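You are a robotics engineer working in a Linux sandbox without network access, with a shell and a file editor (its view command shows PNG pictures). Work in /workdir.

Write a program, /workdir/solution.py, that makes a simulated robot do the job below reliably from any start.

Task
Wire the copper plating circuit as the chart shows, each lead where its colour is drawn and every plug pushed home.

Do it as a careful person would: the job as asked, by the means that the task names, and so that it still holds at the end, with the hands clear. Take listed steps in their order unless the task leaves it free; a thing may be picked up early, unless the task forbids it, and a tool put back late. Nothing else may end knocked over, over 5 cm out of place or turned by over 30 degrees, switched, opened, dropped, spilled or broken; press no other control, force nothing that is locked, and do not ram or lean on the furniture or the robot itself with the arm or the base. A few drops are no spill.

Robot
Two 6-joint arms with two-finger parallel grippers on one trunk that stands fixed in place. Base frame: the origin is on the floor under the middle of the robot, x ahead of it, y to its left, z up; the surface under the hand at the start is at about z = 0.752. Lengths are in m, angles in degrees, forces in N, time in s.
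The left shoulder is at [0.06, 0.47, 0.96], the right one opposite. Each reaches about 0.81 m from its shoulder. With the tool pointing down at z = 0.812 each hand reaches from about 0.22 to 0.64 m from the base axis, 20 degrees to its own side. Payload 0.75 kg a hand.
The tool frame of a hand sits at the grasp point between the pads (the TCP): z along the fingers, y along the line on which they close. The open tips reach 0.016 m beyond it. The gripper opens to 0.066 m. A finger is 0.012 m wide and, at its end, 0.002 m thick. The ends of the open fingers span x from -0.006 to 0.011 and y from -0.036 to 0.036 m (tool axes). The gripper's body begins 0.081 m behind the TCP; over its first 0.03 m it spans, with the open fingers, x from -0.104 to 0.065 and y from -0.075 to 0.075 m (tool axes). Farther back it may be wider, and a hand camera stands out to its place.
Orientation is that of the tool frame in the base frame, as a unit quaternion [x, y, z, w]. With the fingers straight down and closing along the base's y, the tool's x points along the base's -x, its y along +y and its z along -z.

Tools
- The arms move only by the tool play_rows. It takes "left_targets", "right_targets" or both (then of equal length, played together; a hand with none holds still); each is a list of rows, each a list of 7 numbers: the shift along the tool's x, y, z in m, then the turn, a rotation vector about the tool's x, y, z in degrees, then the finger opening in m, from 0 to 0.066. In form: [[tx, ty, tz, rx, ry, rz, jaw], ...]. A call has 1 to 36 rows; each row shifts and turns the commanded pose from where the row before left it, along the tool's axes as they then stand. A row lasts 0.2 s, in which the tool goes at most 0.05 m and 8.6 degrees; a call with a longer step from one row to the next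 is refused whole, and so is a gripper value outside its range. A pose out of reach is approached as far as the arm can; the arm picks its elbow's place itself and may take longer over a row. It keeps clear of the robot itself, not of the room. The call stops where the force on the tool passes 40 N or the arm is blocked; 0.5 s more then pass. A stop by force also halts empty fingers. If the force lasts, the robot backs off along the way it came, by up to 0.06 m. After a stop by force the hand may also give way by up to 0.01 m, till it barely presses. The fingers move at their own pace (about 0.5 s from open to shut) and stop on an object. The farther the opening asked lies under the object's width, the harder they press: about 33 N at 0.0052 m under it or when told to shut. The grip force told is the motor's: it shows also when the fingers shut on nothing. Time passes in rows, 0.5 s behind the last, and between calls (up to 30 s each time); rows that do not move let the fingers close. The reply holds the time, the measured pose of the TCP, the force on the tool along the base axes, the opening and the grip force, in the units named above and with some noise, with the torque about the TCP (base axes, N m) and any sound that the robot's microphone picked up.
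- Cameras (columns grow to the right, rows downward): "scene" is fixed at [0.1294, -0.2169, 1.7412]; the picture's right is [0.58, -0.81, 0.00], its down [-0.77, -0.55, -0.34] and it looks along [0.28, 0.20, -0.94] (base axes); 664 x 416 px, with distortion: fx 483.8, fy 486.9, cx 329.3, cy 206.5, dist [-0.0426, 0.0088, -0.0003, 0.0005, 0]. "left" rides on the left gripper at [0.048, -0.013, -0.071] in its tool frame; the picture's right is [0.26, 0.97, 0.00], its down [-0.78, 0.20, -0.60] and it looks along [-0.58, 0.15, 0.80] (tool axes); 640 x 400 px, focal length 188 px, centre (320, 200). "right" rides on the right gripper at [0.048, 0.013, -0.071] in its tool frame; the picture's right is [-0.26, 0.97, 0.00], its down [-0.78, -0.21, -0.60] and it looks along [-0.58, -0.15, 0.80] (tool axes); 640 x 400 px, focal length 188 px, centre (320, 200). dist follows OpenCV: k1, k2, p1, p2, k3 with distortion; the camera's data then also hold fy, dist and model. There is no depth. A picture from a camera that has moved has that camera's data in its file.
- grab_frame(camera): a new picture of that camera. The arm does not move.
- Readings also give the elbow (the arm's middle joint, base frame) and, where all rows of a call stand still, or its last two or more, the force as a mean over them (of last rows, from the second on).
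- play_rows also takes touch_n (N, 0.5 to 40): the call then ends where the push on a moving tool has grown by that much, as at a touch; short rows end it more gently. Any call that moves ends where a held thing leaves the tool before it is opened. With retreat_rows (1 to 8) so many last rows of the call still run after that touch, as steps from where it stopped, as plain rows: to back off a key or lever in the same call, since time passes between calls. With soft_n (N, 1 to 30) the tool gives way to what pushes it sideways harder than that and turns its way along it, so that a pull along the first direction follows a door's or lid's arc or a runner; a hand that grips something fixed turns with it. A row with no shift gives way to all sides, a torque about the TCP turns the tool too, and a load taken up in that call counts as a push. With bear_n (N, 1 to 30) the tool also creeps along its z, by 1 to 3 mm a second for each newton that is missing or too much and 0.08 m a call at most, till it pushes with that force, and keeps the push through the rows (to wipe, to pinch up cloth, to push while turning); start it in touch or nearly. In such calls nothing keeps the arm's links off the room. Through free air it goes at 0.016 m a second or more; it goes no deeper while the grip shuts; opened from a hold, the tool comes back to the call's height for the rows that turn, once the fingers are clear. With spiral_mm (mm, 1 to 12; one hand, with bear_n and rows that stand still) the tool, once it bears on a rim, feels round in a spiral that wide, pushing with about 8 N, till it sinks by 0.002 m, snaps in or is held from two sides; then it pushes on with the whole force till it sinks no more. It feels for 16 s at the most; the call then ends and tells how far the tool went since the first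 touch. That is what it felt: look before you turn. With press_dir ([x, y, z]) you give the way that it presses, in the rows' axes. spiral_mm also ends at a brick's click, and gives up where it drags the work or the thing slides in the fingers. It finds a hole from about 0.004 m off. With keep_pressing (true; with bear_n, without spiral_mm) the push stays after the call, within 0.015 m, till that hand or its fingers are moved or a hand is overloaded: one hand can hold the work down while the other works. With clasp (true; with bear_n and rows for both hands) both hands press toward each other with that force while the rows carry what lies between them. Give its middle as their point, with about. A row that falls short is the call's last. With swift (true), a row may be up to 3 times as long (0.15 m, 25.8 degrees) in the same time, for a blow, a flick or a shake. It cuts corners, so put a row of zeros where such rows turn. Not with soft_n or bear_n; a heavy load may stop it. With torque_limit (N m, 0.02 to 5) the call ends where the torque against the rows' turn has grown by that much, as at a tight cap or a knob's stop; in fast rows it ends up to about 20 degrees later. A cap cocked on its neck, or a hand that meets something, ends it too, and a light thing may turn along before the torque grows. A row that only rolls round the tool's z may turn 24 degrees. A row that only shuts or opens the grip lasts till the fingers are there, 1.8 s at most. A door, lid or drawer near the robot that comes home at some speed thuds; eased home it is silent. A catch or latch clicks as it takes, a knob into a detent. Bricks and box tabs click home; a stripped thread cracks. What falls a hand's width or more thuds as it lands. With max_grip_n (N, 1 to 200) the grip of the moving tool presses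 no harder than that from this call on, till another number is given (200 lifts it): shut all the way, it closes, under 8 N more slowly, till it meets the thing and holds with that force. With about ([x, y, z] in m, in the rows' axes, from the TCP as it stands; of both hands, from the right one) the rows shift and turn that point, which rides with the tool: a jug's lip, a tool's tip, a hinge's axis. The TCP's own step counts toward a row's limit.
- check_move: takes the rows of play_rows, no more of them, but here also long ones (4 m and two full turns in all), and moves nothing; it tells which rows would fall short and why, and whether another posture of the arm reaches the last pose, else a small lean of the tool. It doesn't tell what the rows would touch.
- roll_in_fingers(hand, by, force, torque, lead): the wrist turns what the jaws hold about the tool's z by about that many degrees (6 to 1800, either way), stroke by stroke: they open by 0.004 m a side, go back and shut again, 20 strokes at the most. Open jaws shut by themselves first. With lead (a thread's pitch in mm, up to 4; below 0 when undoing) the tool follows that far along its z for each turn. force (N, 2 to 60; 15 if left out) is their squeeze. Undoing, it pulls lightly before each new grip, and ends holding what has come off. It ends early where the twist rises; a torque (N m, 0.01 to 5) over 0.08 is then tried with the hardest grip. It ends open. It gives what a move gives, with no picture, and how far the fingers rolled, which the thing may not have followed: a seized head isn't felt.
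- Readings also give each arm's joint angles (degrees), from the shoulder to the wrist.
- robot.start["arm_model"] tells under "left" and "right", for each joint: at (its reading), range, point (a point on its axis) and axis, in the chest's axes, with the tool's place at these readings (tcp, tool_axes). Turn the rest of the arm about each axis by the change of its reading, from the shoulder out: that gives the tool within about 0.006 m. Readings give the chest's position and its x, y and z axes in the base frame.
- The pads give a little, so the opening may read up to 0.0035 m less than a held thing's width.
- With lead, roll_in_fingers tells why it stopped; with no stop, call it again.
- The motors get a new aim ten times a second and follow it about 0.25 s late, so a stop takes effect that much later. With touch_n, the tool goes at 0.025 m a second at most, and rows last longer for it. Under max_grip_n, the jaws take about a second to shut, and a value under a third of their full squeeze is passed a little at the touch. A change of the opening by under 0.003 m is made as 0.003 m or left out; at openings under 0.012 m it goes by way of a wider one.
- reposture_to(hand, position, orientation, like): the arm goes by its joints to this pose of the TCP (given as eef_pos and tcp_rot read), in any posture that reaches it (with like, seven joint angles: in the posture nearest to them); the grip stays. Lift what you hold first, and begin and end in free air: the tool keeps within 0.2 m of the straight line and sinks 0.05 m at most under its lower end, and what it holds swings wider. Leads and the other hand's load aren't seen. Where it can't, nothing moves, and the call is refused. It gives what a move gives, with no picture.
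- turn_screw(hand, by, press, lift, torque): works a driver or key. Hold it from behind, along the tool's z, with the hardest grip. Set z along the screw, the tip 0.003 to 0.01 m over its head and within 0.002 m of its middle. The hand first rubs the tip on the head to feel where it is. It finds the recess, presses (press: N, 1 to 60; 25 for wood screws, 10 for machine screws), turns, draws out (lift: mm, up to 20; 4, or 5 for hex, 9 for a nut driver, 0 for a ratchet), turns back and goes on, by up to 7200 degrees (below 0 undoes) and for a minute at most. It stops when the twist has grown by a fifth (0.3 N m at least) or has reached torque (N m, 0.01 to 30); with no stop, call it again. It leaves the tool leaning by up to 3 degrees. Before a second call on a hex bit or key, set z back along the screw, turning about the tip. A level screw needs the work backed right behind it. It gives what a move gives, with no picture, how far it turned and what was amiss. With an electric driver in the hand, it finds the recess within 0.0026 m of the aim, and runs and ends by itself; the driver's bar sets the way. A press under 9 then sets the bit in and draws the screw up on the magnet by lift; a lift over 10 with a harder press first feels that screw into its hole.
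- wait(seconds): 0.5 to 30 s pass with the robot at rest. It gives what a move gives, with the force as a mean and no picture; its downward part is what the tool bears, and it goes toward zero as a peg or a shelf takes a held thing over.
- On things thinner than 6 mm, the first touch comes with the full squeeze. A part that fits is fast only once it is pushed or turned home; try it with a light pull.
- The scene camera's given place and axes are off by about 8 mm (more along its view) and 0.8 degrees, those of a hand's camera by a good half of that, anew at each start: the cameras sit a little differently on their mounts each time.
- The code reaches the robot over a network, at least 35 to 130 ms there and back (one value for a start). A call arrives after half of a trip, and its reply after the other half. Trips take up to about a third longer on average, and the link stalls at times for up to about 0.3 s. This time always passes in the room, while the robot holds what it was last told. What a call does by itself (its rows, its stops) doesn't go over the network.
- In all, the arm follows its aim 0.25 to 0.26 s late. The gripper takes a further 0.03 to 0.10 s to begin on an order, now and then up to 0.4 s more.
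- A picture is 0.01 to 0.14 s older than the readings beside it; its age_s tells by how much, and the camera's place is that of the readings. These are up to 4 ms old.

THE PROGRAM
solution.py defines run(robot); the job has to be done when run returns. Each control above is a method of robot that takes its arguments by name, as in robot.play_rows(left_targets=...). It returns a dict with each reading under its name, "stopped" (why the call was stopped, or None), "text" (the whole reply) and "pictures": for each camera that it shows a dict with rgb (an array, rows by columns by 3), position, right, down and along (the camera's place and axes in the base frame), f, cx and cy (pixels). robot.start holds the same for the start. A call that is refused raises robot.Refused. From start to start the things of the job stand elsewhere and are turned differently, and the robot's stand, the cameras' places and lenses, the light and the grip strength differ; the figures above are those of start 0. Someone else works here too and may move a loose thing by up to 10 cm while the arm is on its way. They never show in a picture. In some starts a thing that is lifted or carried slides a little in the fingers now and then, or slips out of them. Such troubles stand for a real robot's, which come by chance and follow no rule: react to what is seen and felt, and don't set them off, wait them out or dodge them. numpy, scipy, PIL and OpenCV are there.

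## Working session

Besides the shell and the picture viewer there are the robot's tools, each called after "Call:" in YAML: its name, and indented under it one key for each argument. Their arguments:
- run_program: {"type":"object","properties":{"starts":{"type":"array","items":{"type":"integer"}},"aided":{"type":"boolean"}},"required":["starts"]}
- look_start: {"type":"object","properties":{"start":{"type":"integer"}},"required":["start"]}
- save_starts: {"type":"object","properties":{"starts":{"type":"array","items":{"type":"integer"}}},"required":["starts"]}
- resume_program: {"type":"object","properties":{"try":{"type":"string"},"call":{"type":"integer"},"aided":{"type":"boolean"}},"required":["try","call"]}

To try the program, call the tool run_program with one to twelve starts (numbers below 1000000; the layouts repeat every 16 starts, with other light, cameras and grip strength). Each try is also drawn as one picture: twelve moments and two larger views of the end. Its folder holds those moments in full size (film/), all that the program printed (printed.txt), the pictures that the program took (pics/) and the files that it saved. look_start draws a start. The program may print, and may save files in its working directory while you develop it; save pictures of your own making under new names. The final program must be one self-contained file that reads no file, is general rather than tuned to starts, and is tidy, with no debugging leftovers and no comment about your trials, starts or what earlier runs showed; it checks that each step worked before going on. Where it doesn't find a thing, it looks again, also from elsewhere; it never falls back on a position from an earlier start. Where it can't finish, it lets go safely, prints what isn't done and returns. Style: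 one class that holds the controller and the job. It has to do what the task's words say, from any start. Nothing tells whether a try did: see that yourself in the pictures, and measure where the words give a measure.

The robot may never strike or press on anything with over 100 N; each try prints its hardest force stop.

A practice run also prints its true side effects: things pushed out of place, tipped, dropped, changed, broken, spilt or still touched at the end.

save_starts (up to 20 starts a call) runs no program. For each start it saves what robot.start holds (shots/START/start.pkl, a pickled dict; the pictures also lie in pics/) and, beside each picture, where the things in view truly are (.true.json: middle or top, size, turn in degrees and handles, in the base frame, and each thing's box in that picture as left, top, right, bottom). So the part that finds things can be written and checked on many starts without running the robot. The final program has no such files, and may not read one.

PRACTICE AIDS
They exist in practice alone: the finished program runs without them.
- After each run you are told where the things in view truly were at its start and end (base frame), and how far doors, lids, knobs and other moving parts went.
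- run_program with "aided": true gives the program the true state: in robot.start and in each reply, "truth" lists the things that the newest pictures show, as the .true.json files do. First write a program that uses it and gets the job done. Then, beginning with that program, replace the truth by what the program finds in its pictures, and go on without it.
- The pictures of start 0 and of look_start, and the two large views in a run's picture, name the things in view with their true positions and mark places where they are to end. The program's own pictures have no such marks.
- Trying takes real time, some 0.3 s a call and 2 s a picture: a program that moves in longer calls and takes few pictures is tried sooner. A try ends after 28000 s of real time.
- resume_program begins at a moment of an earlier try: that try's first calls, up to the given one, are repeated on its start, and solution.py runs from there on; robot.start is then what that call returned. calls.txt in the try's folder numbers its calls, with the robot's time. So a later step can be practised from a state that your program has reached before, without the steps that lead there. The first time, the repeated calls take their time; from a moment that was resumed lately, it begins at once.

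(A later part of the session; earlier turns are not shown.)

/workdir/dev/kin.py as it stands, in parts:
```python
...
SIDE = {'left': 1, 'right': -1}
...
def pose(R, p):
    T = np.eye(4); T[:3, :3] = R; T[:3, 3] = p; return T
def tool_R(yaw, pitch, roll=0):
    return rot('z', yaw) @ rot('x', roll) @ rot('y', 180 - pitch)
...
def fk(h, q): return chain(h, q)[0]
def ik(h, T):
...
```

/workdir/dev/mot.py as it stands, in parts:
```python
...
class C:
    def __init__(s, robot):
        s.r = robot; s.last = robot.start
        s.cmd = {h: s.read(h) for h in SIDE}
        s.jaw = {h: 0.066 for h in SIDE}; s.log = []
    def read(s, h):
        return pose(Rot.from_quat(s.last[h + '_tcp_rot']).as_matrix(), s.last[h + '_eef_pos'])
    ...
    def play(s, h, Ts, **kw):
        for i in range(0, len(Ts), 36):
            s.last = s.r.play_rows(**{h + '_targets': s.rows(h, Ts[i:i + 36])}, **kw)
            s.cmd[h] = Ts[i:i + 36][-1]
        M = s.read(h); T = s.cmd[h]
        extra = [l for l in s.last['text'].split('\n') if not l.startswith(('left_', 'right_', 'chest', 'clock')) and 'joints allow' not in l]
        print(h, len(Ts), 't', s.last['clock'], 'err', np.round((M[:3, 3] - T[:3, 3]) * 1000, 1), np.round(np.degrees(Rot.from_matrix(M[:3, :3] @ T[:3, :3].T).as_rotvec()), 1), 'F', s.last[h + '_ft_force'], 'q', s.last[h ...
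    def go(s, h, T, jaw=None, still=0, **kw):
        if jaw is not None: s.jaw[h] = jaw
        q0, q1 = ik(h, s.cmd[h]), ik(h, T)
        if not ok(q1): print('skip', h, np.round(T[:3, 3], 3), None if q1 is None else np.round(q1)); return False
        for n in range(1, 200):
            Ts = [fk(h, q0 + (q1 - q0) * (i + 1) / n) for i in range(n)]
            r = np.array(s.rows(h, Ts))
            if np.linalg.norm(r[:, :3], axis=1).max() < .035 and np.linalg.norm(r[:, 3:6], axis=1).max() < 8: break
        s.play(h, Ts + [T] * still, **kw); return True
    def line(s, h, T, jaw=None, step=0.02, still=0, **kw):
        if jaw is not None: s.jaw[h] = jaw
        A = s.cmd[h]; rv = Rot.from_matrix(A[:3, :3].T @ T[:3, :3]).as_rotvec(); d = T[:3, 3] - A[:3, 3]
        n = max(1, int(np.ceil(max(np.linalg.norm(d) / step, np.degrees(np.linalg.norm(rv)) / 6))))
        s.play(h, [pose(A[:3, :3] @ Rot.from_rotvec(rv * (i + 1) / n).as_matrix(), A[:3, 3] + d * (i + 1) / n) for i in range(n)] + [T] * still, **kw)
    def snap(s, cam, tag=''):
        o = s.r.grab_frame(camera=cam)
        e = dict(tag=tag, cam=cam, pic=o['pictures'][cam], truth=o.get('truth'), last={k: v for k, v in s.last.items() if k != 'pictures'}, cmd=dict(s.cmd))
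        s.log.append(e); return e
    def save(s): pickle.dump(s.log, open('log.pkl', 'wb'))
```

```bash
cd /workdir; cut -c1-330 runs/003_start0/printed.txt | head -62
```

```text
left 6 t 1.8 err [ 2.3 -4.7  0.4] [ 0.2  0.7 -0. ] F [4.1, -3.8, 2.1] q [35.6, -10.6, 0.0, 107.5, 0.2, 83.9, 35.5] w 0.0659 0.0 None []
right 10 t 4.4 err [-1.1  0.2 -0.9] [0.5 0.8 0. ] F [5.2, 1.3, 1.8] q [11.3, -20.9, 0.0, 117.2, 0.7, 84.5, 11.2] w 0.0659 0.1 None []
left 8 t 6.8 err [-2.5  3.2  1.8] [ 0.   0.4 -0.3] F [-3.8, 5.1, -2.5] q [54.8, 9.3, 0.0, 84.1, -7.9, 81.1, 55.3] w 0.0659 0.0 None []
left 5 t 8.5 err [ 2.3  2.8 -0.1] [-0.2 -0.1  0.5] F [-4.2, 8.2, -5.0] q [60.4, 26.0, 0.0, 59.6, -6.6, 86.6, 40.8] w 0.0659 0.1 None []
left 5 t 10.3 err [-1.9  0.3  1.5] [0.3 0.1 0. ] F [-5.7, 9.5, -1.6] q [60.2, 39.1, 0.0, 50.3, -6.6, 83.3, 40.6] w 0.0659 0.0 None []
left 5 t 12.1 err [-3.9  0.9  1.4] [ 0.2  0.4 -0.4] F [-7.4, 10.6, -2.0] q [54.7, 46.4, 0.0, 44.7, -8.0, 83.4, 54.7] w 0.0659 0.0 None []
skip left [0.48  0.014 0.92 ] None
left 6 t 14.0 err [-2.2  3.2  0.1] [0.5 0.4 0.5] F [-6.6, 11.5, -1.1] q [60.3, 53.6, 0.0, 39.4, -20.9, 65.5, 45.7] w 0.0659 0.0 None []
left 7 t 16.2 err [  0.4   2.6 -18.9] [1.4 1.1 0.4] F [4.2, -8.8, -2.3] q [60.8, 45.7, 0.0, 71.0, -57.2, 52.6, 92.8] w 0.0659 0.1 None []
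skip left [ 0.466 -0.116  0.88 ] None
skip left [ 0.466 -0.016  0.87 ] [-64.  67.  27.  50.  83. -90.]
left 20 t 19.2 err [-11.2  51.1 -26.8] [34.   9.7 45.8] F [-0.7, 0.3, 0.2] q [46.9, 43.9, 0.0, 65.3, 3.2, 55.4, -6.8] w 0.0659 0.1 stopped in row 12 (left hand): the force on the tool passed its limit at 50 N (the readings are from after the stop); the commanded pose is now the measured one ['stops so far: 1, the hardest at 50 N
left 7 t 21.4 err [ 33.3 -45.4 -34.3] [33.6  8.8 46.1] F [-5.6, 8.7, -0.3] q [60.9, 49.7, 0.0, 56.0, -2.3, 58.1, 9.5] w 0.0659 0.1 None ['stops so far: 1, the hardest at 50 N']
skip left [ 0.33  -0.146  0.88 ] None
left 27 t 23.6 err [-31.8 -89.  -60.8] [  2.2  59.8 -38.7] F [-3.4, 5.5, 1.3] q [62.7, 69.8, 0.0, 20.7, 11.1, 92.0, 34.1] w 0.0656 0.1 None ['left hand out of reach, approached as far as the arm can: row 7 (row 7: joint 2 at its end (1 is at the shoulder); short by 0.004 m and 3.0 degrees)', 'stops so far: 1, the hardest at 50 N
left 8 t 24.6 err [-63.4 -89.4 -91.9] [ -3.1  19.9 -29.2] F [-0.4, 3.9, 2.2] q [62.8, 69.6, 0.0, 21.3, 11.2, 91.6, 34.0] w 0.0653 0.1 None ['left hand out of reach, approached as far as the arm can: row 1 (row 1: joint 2 at its end (1 is at the shoulder); short by 0.01 m and 7.0 degrees)', 'stops so far: 1, the hardest at 50 N']
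left 9 t 25.5 err [ -65.6 -267.7  -90.5] [-13.1 -18.4 -27.7] F [-0.9, -4.2, 0.1] q [62.8, 69.9, 0.0, 20.6, 11.6, 92.9, 32.9] w 0.0642 0.1 None ['left hand out of reach, approached as far as the arm can: row 1 (row 1: joint 2 at its end (1 is at the shoulder); short by 0.02 m and 4.0 degrees)', 'stops so far: 1, the hardest at 50
left 5 t 26.5 err [ -65.6 -267.8  -10.5] [-13.1 -18.4 -27.7] F [3.1, -11.1, 7.0] q [62.8, 70.1, 0.0, 20.1, 11.7, 93.1, 32.9] w 0.0643 0.1 None ['left hand out of reach, approached as far as the arm can: row 1 (row 1: joint 2 at its end (1 is at the shoulder); short by 0.023 m and 0.0 degrees)', 'stops so far: 1, the hardest at 5
left 5 t 27.8 err [  -6.2 -306.3   11.2] [-14.6 -23.6 -42.6] F [-5.6, 10.1, 0.8] q [61.8, 57.5, 0.0, 43.3, 14.8, 77.0, 31.8] w 0.0659 0.0 stopped in row 3 (left hand): the force on the tool passed its limit at 47 N (the readings are from after the stop); the commanded pose is now the measured one ['stops so far: 2, the hardest a
left 8 t 29.3 err [-111.4 -319.5   20. ] [-21.2 -17.8 -10.1] F [-2.3, 5.2, 0.8] q [62.0, 71.0, 0.0, 14.4, 12.1, 93.1, 29.4] w 0.0658 0.0 None ['left hand out of reach, approached as far as the arm can: row 1 (row 1: joint 2 at its end (1 is at the shoulder); short by 0.004 m and 1.0 degrees)', 'stops so far: 2, the hardest at 50
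left 8 t 31.6 err [-126.  -297.7   -7.3] [-19.9 -17.   -9.9] F [2.3, -4.7, -1.4] q [68.6, 68.5, 0.0, 14.7, -6.9, 101.6, -0.8] w 0.0658 0.0 None ['stops so far: 2, the hardest at 50 N']
left 11 t 34.6 err [-117.2 -297.2  -20.3] [-19.7 -17.2 -10.3] F [2.4, -8.1, -0.8] q [74.1, 37.3, 0.0, 85.8, -15.9, 33.2, 75.1] w 0.0658 0.0 None ['stops so far: 2, the hardest at 50 N']
left 10 t 37.4 err [-133.  -278.9  -24.3] [-20.1 -17.6 -10.5] F [2.2, -6.5, -1.1] q [75.4, 28.0, 0.0, 90.5, -15.4, 37.5, 134.9] w 0.0658 0.0 None ['stops so far: 2, the hardest at 50 N']
left 10 t 40.1 err [-165.8 -229.4  -45. ] [-20.6 -17.8 -10. ] F [1.2, -6.9, -0.2] q [82.6, 9.1, 0.0, 97.2, -16.2, 50.5, 80.1] w 0.0658 0.1 None ['stops so far: 2, the hardest at 50 N']
right 8 t 42.5 err [-5.  -1.3 -0.8] [ 0.1  0.8 -0.3] F [-2.9, -3.0, -1.8] q [40.9, -9.2, 0.0, 106.6, -6.0, 75.5, 42.4] w 0.0659 0.1 None ['stops so far: 2, the hardest at 50 N']
right 5 t 44.2 err [-6.3 -2.3 -1. ] [ 0.   0.7 -0.6] F [-3.7, -4.2, -2.7] q [51.2, 2.7, 0.0, 93.1, -4.8, 76.1, 32.5] w 0.0659 0.0 None ['stops so far: 2, the hardest at 50 N']
right 5 t 46.0 err [-5.9 -2.1  0.9] [-0.1  0.8 -0.3] F [-4.5, -4.6, 0.2] q [51.4, 14.6, 0.0, 90.3, -5.1, 67.2, 33.3] w 0.0659 0.1 None ['stops so far: 2, the hardest at 50 N']
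right 5 t 47.7 err [-7.9 -1.5 -0.1] [-0.   1.1  0.2] F [-4.1, -3.9, -0.5] q [45.1, 22.8, 0.0, 85.9, -6.9, 65.2, 47.4] w 0.0659 0.1 None ['stops so far: 2, the hardest at 50 N']
right 4 t 49.3 err [-4.3 -2.8 -2.4] [ 0.1  0.8 -0.1] F [-7.1, -5.0, -0.9] q [39.9, 31.7, 0.0, 71.5, -6.1, 69.8, 41.7] w 0.0659 0.1 None ['stops so far: 2, the hardest at 50 N']
right 6 t 51.3 err [ -1.8  -4.1 -17.2] [-1.2  1.8 -0.4] F [5.4, 4.7, -0.4] q [51.9, 29.7, 0.0, 86.3, -22.4, 42.5, 45.9] w 0.0659 0.1 None ['stops so far: 2, the hardest at 50 N']
right 7 t 53.4 err [ -3.5  -2.5 -16.5] [-1.1  1.8 -0.6] F [3.8, 4.6, -2.2] q [52.1, 27.4, 0.0, 105.0, -72.2, 39.0, 108.1] w 0.0659 0.0 None ['stops so far: 2, the hardest at 50 N']
right 6 t 55.4 err [-2.3 -2.2 -2.4] [ 0.3  1.  -0.4] F [-2.8, -6.4, 1.2] q [60.8, 43.0, 0.0, 72.8, -56.8, 52.0, 93.3] w 0.0659 0.0 None ['stops so far: 2, the hardest at 50 N']
right 5 t 57.1 err [ -3.9  -0.8 -18.5] [-1.1  1.9  0.2] F [4.2, 5.8, -3.1] q [57.2, 39.6, 0.0, 84.7, -57.7, 60.2, 108.9] w 0.0659 0.1 None ['stops so far: 2, the hardest at 50 N']
right 25 t 61.3 err [-61.1 -42.7 -63. ] [-43.   26.3 -32.9] F [-1.1, 0.2, 5.5] q [34.6, 36.6, 0.0, 87.6, 20.1, 61.7, -32.5] w 0.0656 0.0 stopped in row 18 (right hand): the force on the tool passed its limit at 46 N (the readings are from after the stop); the commanded pose is now the measured one ['stops so far: 3, the hardest 
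right 7 t 63.3 err [ 32.7   3.8 -64.8] [-42.7  24.6 -36.8] F [-1.0, -1.8, -0.3] q [43.2, 34.8, 0.0, 90.9, 18.9, 55.4, -21.7] w 0.0659 0.1 stopped in row 7 (right hand): the force on the tool passed its limit at 40 N (the readings are from after the stop); the commanded pose is now the measured one ['stops so far: 4, the hardest 
right 28 t 65.9 err [  45.9 -123.5  -80.4] [-1.1 67.6 42.3] F [4.5, 3.8, -2.2] q [40.0, 45.2, 0.0, 74.4, 22.4, 74.6, -6.1] w 0.0659 0.0 stopped in row 8 (right hand): the force on the tool passed its limit at 50 N (the readings are from after the stop); the commanded pose is now the measured one ['stops so far: 5, the hardest at
right 7 t 67.7 err [ 66.4  14.6 -74.6] [ 2.5 66.3 50.8] F [2.7, 3.4, 7.3] q [37.6, 44.9, 0.0, 75.1, 19.2, 73.4, -7.9] w 0.0654 0.0 stopped in row 6 (right hand): the force on the tool passed its limit at 45 N (the readings are from after the stop); the commanded pose is now the measured one ['stops so far: 6, the hardest at 50 N
right 9 t 69.3 err [  41.    14.3 -101.1] [-0.7 39.  39.1] F [3.9, 3.9, 7.0] q [39.8, 56.7, 0.0, 53.0, 12.1, 96.7, -1.1] w 0.0654 0.1 stopped in row 4 (right hand): the force on the tool passed its limit at 48 N (the readings are from after the stop); the commanded pose is now the measured one ['stops so far: 7, the hardest at 5
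right 9 t 70.7 err [ 43.6 189.7 -98.3] [ 8.6  6.6 38.2] F [6.4, 6.5, 6.2] q [40.2, 63.8, 0.0, 40.3, 10.1, 109.2, -0.5] w 0.0653 0.1 stopped in row 4 (right hand): the force on the tool passed its limit at 48 N (the readings are from after the stop); the commanded pose is now the measured one ['right hand out of reach, approached
right 5 t 72.1 err [ 43.8 194.1 -20.6] [ 6.8  5.1 34.2] F [-3.6, -3.1, 0.5] q [40.4, 63.9, 0.0, 40.1, 10.4, 108.1, 4.3] w 0.0658 0.0 stopped in row 3 (right hand): the force on the tool passed its limit at 55 N (the readings are from after the stop); the commanded pose is now the measured one ['stops so far: 9, the hardest at 55
right 5 t 73.8 err [ 77.2 173.2 -19.8] [ 8.2  4.7 34.8] F [11.1, 8.2, 3.3] q [33.2, 48.8, 0.0, 73.5, 16.9, 89.7, 11.2] w 0.0659 0.9 None ['stops so far: 9, the hardest at 55 N']
right 8 t 75.6 err [ 10.2 196.9 -21.4] [ 4.7  6.8 13.5] F [10.5, 6.4, 0.1] q [36.0, 65.3, 0.0, 39.9, 7.9, 108.7, 0.7] w 0.0659 0.5 stopped in row 5 (right hand): the force on the tool passed its limit at 40 N (the readings are from after the stop); the commanded pose is now the measured one ['right hand out of reach, approached 
right 8 t 77.9 err [ 14.3 192.4 -30.5] [ 4.3  7.8 13.3] F [6.5, 7.6, -2.3] q [41.8, 56.4, 0.0, 48.0, -8.5, 104.8, -34.0] w 0.0658 0.1 None ['stops so far: 10, the hardest at 55 N']
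right 11 t 80.9 err [ 14.6 181.3 -18.4] [ 4.6  7.7 14.4] F [4.0, 3.6, -2.1] q [38.5, 28.5, 0.0, 97.5, 9.3, 58.6, 18.9] w 0.0658 0.1 None ['stops so far: 10, the hardest at 55 N']
right 10 t 83.7 err [ 21.2 175.1 -22. ] [ 4.5  7.9 14.4] F [-0.1, 0.7, -2.4] q [37.3, 23.3, 0.0, 93.8, 8.5, 67.7, 79.2] w 0.0658 0.1 None ['stops so far: 10, the hardest at 55 N']
right 10 t 86.4 err [ 39.9 158.9 -19.6] [ 4.5  7.9 13.8] F [0.2, 0.2, -3.5] q [36.5, 12.6, 0.0, 83.6, 7.8, 88.6, 22.0] w 0.0658 0.0 None ['stops so far: 10, the hardest at 55 N']
right 16 t 90.4 err [-30.6 193.7   4.5] [ 4.9  6.4 13.6] F [-3.3, -7.3, 1.2] q [62.6, 43.1, 0.0, 68.7, -45.5, 42.5, 79.0] w 0.0658 0.1 None ['stops so far: 10, the hardest at 55 N']
drift
right 3 t 91.6 err [-30.6 193.9   4.6] [ 4.9  6.4 13.6] F [-3.0, -5.0, 1.4] q [62.6, 43.1, 0.0, 68.6, -45.5, 42.5, 79.0] w 0.0658 0.1 None ['stops so far: 10, the hardest at 55 N']
right 3 t 92.8 err [-30.6 194.2   4.7] [ 5.1  6.4 13.6] F [-2.0, -4.9, 1.9] q [62.6, 43.2, 0.0, 68.6, -45.5, 42.5, 79.0] w 0.0658 0.0 None ['stops so far: 10, the hardest at 55 N']
right 3 t 94.1 err [-30.8 194.6   4.9] [ 5.1  6.4 13.6] F [-2.7, -4.4, 1.8] q [62.6, 43.2, 0.0, 68.5, -45.5, 42.5, 79.0] w 0.0658 0.0 None ['stops so far: 10, the hardest at 55 N']
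axis 0
right 2 t 95.1 err [-31.8 194.7   4.9] [ 5.1  6.3 13.6] F [-1.8, -4.6, 1.3] q [62.6, 43.2, 0.0, 68.5, -45.5, 42.5, 79.0] w 0.0658 0.0 None ['stops so far: 10, the hardest at 55 N']
right 2 t 96.1 err [-32.8 194.9   4.7] [ 5.1  6.3 13.6] F [-2.1, -4.8, 0.7] q [62.6, 43.2, 0.0, 68.5, -45.5, 42.5, 79.0] w 0.0658 0.0 None ['stops so far: 10, the hardest at 55 N']
right 2 t 97.2 err [-33.4 195.5   4.6] [ 5.2  6.3 13.7] F [-3.9, -7.6, 0.9] q [62.6, 43.4, 0.0, 68.2, -45.5, 42.5, 78.9] w 0.0658 0.1 None ['stops so far: 10, the hardest at 55 N']
right 2 t 98.2 err [-34.1 196.1   3.3] [ 5.   6.3 13.7] F [-3.4, -7.4, 0.6] q [62.6, 43.6, 0.0, 68.0, -45.5, 42.5, 78.9] w 0.0658 0.0 None ['stops so far: 10, the hardest at 55 N']
right 2 t 99.2 err [-34.1 198.1   3.4] [ 5.1  6.3 13.8] F [-3.5, -7.0, 0.5] q [62.5, 44.1, 0.0, 67.2, -45.2, 42.5, 78.3] w 0.0658 0.1 None ['stops so far: 10, the hardest at 55 N']
right 2 t 100.2 err [-34.4 198.9   3.2] [ 5.2  6.3 14. ] F [-3.6, -7.1, 1.1] q [62.3, 44.4, 0.0, 66.6, -44.9, 42.5, 77.9] w 0.0658 0.0 None ['stops so far: 10, the hardest at 55 N']
right 2 t 101.3 err [-33.2 198.9   3.2] [ 5.2  6.3 14. ] F [-1.8, -2.0, 0.5] q [62.3, 44.4, 0.0, 66.5, -44.9, 42.5, 77.9] w 0.0658 0.0 None ['stops so far: 10, the hardest at 55 N']
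right 2 t 102.3 err [-32.2 198.8   3. ] [ 5.2  6.3 14. ] F [-0.7, -0.3, 0.2] q [62.3, 44.4, 0.0, 66.6, -44.9, 42.6, 77.9] w 0.0658 0.0 None ['stops so far: 10, the hardest at 55 N']
right 2 t 103.3 err [-31.5 197.8   0.6] [ 4.9  6.4 13.7] F [2.8, 3.5, 1.3] q [62.4, 44.4, 0.0, 67.0, -45.2, 42.5, 78.4] w 0.0658 0.1 None ['stops so far: 10, the hardest at 55 N']
right 2 t 104.4 err [-32.3 196.6  -3.1] [ 4.7  6.6 13.6] F [2.5, 4.4, -0.5] q [62.7, 44.4, 0.0, 67.6, -45.5, 42.5, 79.0] w 0.0658 0.0 None ['stops so far: 10, the hardest at 55 N']
```

View /workdir/runs/003_start0/film.png

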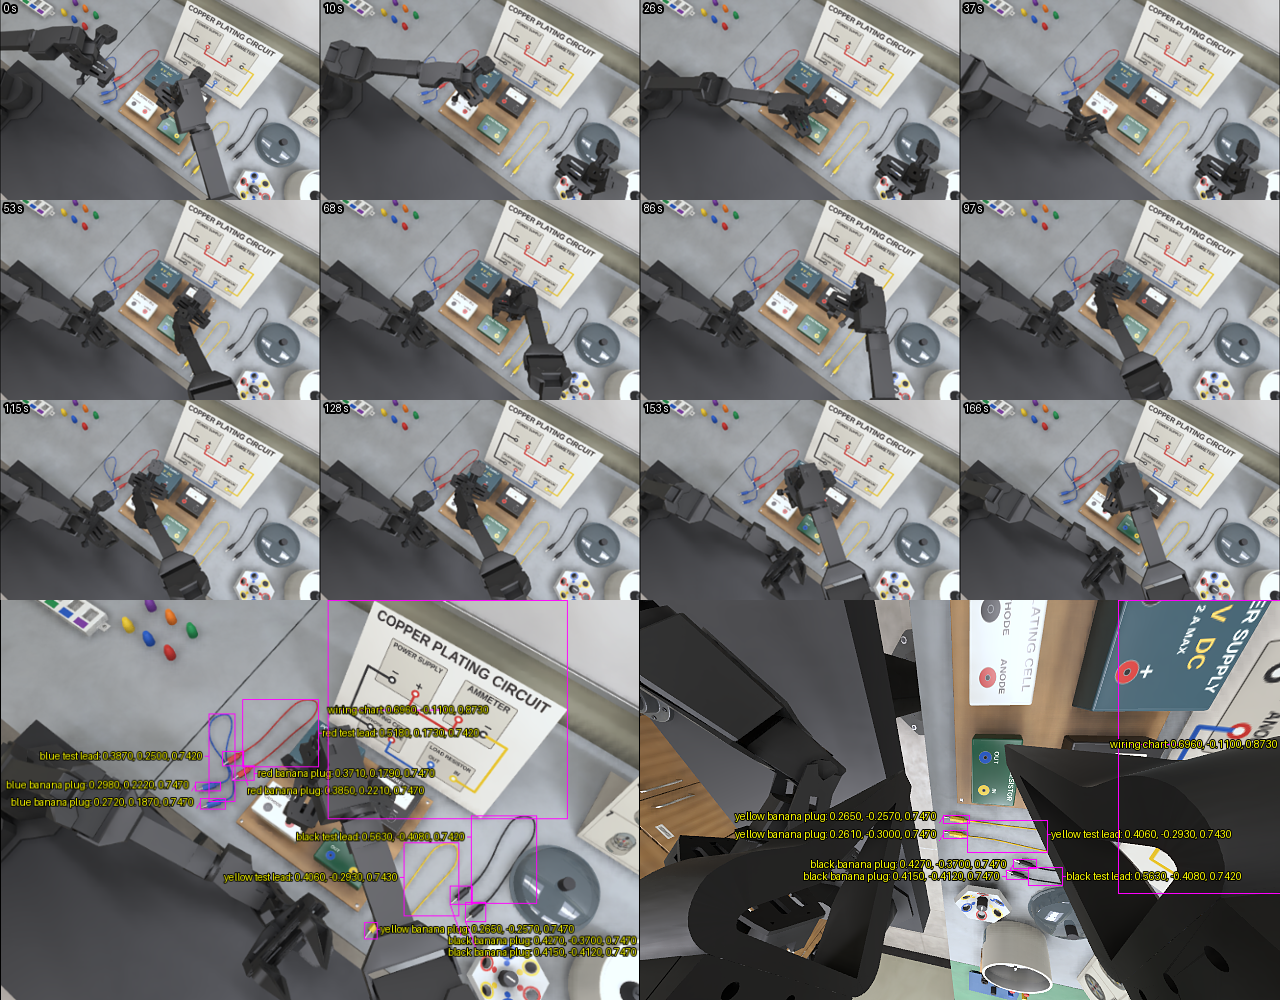

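```bash
cd /workdir; python3 - <<'EOF'
s=open('dev/mot.py').read()
s=s.replace("""            s.cmd[h] = Ts[i:i + 36][-1]
""","""            s.cmd[h] = Ts[i:i + 36][-1]
            if s.last['stopped'] or 'out of reach' in s.last['text']:
                s.cmd[h] = s.read(h); break
""")
s=s.replace("""            Ts = [fk(h, q0 + (q1 - q0) * (i + 1) / n) for i in range(n)]
""","""            Ts = [pose(fk(h, q0 + (q1 - q0) * (i + 1) / n)[:3, :3], s.cmd[h][:3, 3] + (T[:3, 3] - s.cmd[h][:3, 3]) * (i + 1) / n) for i in range(n)]
""")
s=s.replace("""        s.play(h, Ts + [T] * still, **kw); return True""","""        if any(ik(h, U) is None for U in Ts): Ts = [fk(h, q0 + (q1 - q0) * (i + 1) / (n + 3)) for i in range(n + 3)]; print('joint path')
        s.play(h, Ts + [T] * still, **kw); return True""")
s=s.replace("""        print(h, len(Ts),""","""        s.hist.append((h, s.cmd[h], {k: v for k, v in s.last.items() if k != 'pictures'}))
        print(h, len(Ts), 'dq', np.round(ik(h, M) - ik(h, T), 2) if ik(h, M) is not None and ik(h, T) is not None else None,""")
s=s.replace("s.log = []","s.log = []; s.hist = []").replace("def save(s): pickle.dump(s.log, open('log.pkl', 'wb'))","def save(s): pickle.dump(s.log, open('log.pkl', 'wb')); pickle.dump(s.hist, open('hist.pkl', 'wb'))")
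open('dev/mot.py','w').write(s)
EOF
cat > solution.py <<'EOF'
import sys
sys.path.insert(0, '/workdir/dev')
from mot import *
def run(robot):
    c = C(robot)
    for h, s in SIDE.items(): c.go(h, pose(tool_R(0, 0), [0.3, 0.36 * s - .03, 1.03]))
    c.snap('scene')
    y0 = 0.0
    for h, s in SIDE.items():
        P = [([.30, .2, 1.05], 0, 10), ([.3, .1, 1.03], -20, 20), ([.36, .08, .97], -20, 10), ([.42, .1, .93], 0, 10), ([.44, .03, .92], -20, 30),
             ([.466, .11, .89], 0, 50), ([.466, -.02, .89], -20, 50), ([.466, .05, .89], -10, 50), ([.33, .05, .89], 0, 50), ([.33, -.06, .89], -20, 50), ([.33, .11, .89], -20, 50), ([.36, .1, .93], 0, 10),
             ([.36, .28, .93], 0, -30), ([.36, .28, .83], 0, -30), ([.30, .3, .82], 20, -30), ([.42, .3, .82], -20, -30), ([.42, .3, .88], -60, -30), ([.36, .3, .86], 0, 0), ([.36, .3, .92], 60, 0), ([.33, .3, 1.03], 0, 0)]
        for p, yaw, pitch in P:
            if c.go(h, pose(tool_R(yaw * s, pitch), [p[0], p[1] * s + y0, p[2]]), still=2): c.snap(h)
    h = 'right'
    for T in [pose(tool_R(10, 50), [.466, -.05, .93]), pose(tool_R(0, -30), [.36, -.28, .90])]:
        c.go(h, T, still=2); q = ik(h, T)
        print('sweep')
        for d in [.3, .6, .9, 1.2, 1.6, 2, 2.5, 2.2, 1.9, 1.6, 1.3, 1, .7, .4, 0, -.4, -.8, -1.2, -1.3, -1.4, -1.5, -1.6, 0]:
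            c.line(h, fk(h, q + d * np.array([1, -1, 1, 1, 1, 1])), still=1)
    c.go('right', pose(tool_R(0, 0), [.33, -.12, 1.0]), jaw=0.013, still=2); c.snap('right', 'jaw')
    c.go('left', pose(tool_R(-90, 30), [.33, .12, 1.04]), still=2)
    c.go('left', pose(tool_R(-90, 105), [.33, .06, 1.10]), still=2); c.snap('left', 'grip')
    for yaw in (-45, -90, 0, 45, 90, 135, 180):
        if c.go('right', pose(tool_R(yaw, 0), [.33, -.12, 1.0]), still=2): c.snap('left', 'grip')
    c.go('right', pose(tool_R(90, 0), [.33, -.12, 1.0]), still=2)
    for j in (0.0, 0.02, 0.03, 0.045, 0.066):
        c.line('right', c.cmd['right'], jaw=j, still=4); c.snap('right', 'jaw'); c.snap('left', 'grip')
    c.save()
EOF
python3 -c "
import sys; sys.path.insert(0,'dev')
from kin import *
print(ik('left',pose(tool_R(-90, 105), [.33, .06, 1.10])), ik('left',pose(tool_R(-90, 30), [.33, .12, 1.04])))
for y in (-90,0,90,180): print(ik('right',pose(tool_R(y, 0), [.33, -.12, 1.0])))
"
```

```text
[ -38.79000292   11.37858287  118.92644338 -128.02760962   72.89919229
  141.5441857 ] [-42.80882503   2.25124187  96.25891196 -24.46481694  62.34189072
  54.99972194]
[ 5.23523794e+01  1.67588856e+01  7.90326216e+01 -4.30781877e-15
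  8.42084928e+01  1.42352379e+02]
[ 5.23523794e+01  1.67588856e+01  7.90326216e+01 -5.58420952e-15
  8.42084928e+01  5.23523794e+01]
[ 5.23523794e+01  1.67588856e+01  7.90326216e+01  4.30781877e-15
  8.42084928e+01 -3.76476206e+01]
[ 5.23523794e+01  1.67588856e+01  7.90326216e+01  5.58420952e-15
  8.42084928e+01 -1.27647621e+02]
```

```bash
cd /workdir; sed -i 's/pose(tool_R(-90, 105), \[.33, .06, 1.10\])/pose(tool_R(-90, 88), [.33, .08, 1.12])/' solution.py; python3 -c "
import sys; sys.path.insert(0,'dev')
from kin import *
print(ik('left',pose(tool_R(-90, 88), [.33, .08, 1.12])))"
```

```text
[ -35.17982665    0.32030776  115.93024547 -105.29392295   57.86966029
  120.04487226]
```

Call:
run_program:
  starts: [5]
  aided: true

```text
start 5: the program ran to its end; ended at 182 s after 166 calls; force stops 0; side effects: none; picture: runs/004_start5/film.png
truly, at the start (base frame, m): red test lead middle [0.48, 0.239, 0.743]; red banana plug middle [0.335, 0.242, 0.747], turned -83.0 degrees; red banana plug middle [0.341, 0.2, 0.747], turned -78.0 degrees; yellow test lead middle [0.427, -0.249, 0.743]; yellow banana plug middle [0.292, -0.195, 0.747], turned -103.0 degrees; yellow banana plug middle [0.282, -0.237, 0.747], turned -103.0 degrees; blue test lead middle [0.46, 0.329, 0.743]; blue banana plug middle [0.31, 0.347, 0.747], turned -97.0 degrees; blue banana plug middle [0.326, 0.3, 0.747], turned -80.0 degrees; black test lead middle [0.485, -0.354, 0.742]; black banana plug middle [0.359, -0.302, 0.747], turned -118.0 degrees; black banana plug middle [0.338, -0.341, 0.747], turned -118.0 degrees; centrifuge rotor middle [0.335, -0.475, 0.761], turned -90.0 degrees
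truly, at the end (base frame, m): red test lead middle [0.48, 0.239, 0.743]; red banana plug middle [0.335, 0.242, 0.747], turned -83.0 degrees; red banana plug middle [0.341, 0.2, 0.747], turned -78.0 degrees; yellow test lead middle [0.427, -0.249, 0.743]; yellow banana plug middle [0.292, -0.195, 0.747], turned -103.0 degrees; yellow banana plug middle [0.282, -0.237, 0.747], turned -103.0 degrees; blue test lead middle [0.46, 0.329, 0.743]; blue banana plug middle [0.31, 0.347, 0.747], turned -97.0 degrees; blue banana plug middle [0.326, 0.3, 0.747], turned -80.0 degrees; black test lead middle [0.485, -0.354, 0.742]; black banana plug middle [0.359, -0.302, 0.747], turned -118.0 degrees; black banana plug middle [0.338, -0.341, 0.747], turned -118.0 degrees; centrifuge rotor middle [0.335, -0.475, 0.761], turned -90.0 degrees
11 dq [ 0.24  1.01 -0.29  0.43  0.19 -0.09] t 151.0 err [ 3.3 -0.8 -6.7] [ 0.6  0.5 -0.1] F [4.9, -2.5, -0.8] q [35.0, 1.3, 0.0, 115.7, 104.9, 57.9, -120.0] w 0.066 0.1 None []
right 8 dq [ 0.1   0.99  0.03 -0.22  0.22 -0.21] t 153.3 err [-0.2 -0.2 -7.8] [-1.1  0.6  0.3] F [2.4, 2.5, 1.1] q [52.4, 17.7, 0.0, 79.1, -0.2, 84.5, 97.1] w 0.0126 0.2 None []
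right 8 dq [ 0.05  0.85  0.17  0.13  0.01 -0.28] t 155.6 err [-0.8  0.4 -7.4] [-0.7  0.7  0.3] F [2.6, 4.6, 1.5] q [52.4, 17.7, 0.0, 79.1, 0.1, 84.3, 142.1] w 0.0126 0.0 None []
right 14 dq [ 0.06  0.79  0.1  -0.06 -0.06  0.18] t 159.2 err [ 0.   0.4 -6.6] [-0.7  0.5 -0.1] F [3.2, 4.4, 1.3] q [52.4, 17.6, 0.0, 79.1, 0.0, 84.2, 52.5] w 0.0126 0.1 None []
right 8 dq [0.05 0.79 0.09 0.06 0.14 0.23] t 161.5 err [-0.7  0.1 -6.6] [-0.8  0.7 -0.2] F [0.7, -0.1, -1.5] q [52.4, 17.6, 0.0, 79.1, 0.0, 84.4, 7.6] w 0.0126 0.1 None []
right 8 dq [ 0.08  0.77  0.09 -0.12 -0.03  0.42] t 163.8 err [ 0.   0.3 -6.4] [-0.7  0.4 -0.3] F [2.9, 4.2, 1.4] q [52.4, 17.5, 0.0, 79.1, -0.1, 84.2, -37.3] w 0.0126 0.0 None []
right 8 dq [ 0.07  0.72  0.11 -0.1  -0.02  0.26] t 166.1 err [-0.1  0.2 -6.1] [-0.7  0.4 -0.2] F [0.8, 1.3, -1.9] q [52.4, 17.5, 0.0, 79.1, -0.1, 84.3, -82.5] w 0.0126 0.0 None []
right 8 dq [ 0.04  0.68  0.03 -0.06  0.12  0.27] t 168.4 err [-0.1  0.  -5.4] [-0.7  0.5 -0.2] F [0.3, 1.8, -0.7] q [52.4, 17.4, 0.0, 79.1, -0.1, 84.3, -127.4] w 0.0126 0.0 None []
right 14 dq [ 0.1   0.6   0.15 -0.27 -0.14  0.13] t 171.9 err [ 0.3  0.1 -5.4] [-0.6  0.2  0. ] F [3.5, 3.3, 0.2] q [52.4, 17.4, 0.0, 79.2, -0.3, 84.1, -37.6] w 0.0126 0.1 None []
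right 5 dq [ 0.09  0.65  0.07 -0.25  0.    0.12] t 173.7 err [ 0.2  0.  -5.4] [-0.7  0.2  0. ] F [2.6, 2.9, 0.3] q [52.4, 17.4, 0.0, 79.2, -0.3, 84.1, -37.5] w 0.0 24.0 None []
right 5 dq [ 0.11  0.61  0.12 -0.25  0.    0.13] t 175.7 err [ 0.  -0.1 -5.3] [-0.7  0.2  0. ] F [2.1, 3.3, -0.6] q [52.5, 17.3, 0.0, 79.2, -0.3, 84.1, -37.5] w 0.02 0.2 None []
right 5 dq [ 0.15  0.54  0.15 -0.38 -0.07  0.19] t 177.8 err [ 0.1 -0.1 -5. ] [-0.7  0.1  0. ] F [0.5, -0.1, -2.3] q [52.5, 17.3, 0.0, 79.2, -0.3, 84.1, -37.5] w 0.0299 0.1 None []
right 5 dq [ 0.14  0.51  0.15 -0.38 -0.03  0.18] t 179.8 err [ 0.1 -0.3 -4.7] [-0.7  0.1  0. ] F [1.1, 0.9, -1.1] q [52.5, 17.3, 0.0, 79.2, -0.4, 84.1, -37.5] w 0.0451 0.0 None []
right 5 dq [ 0.12  0.49  0.06 -0.12  0.27  0.13] t 181.8 err [-0.9 -0.4 -4.1] [-0.7  0.4  0. ] F [-1.5, -0.8, -2.2] q [52.5, 17.2, 0.0, 79.2, -0.1, 84.4, -37.5] w 0.066 0.1 None []
```

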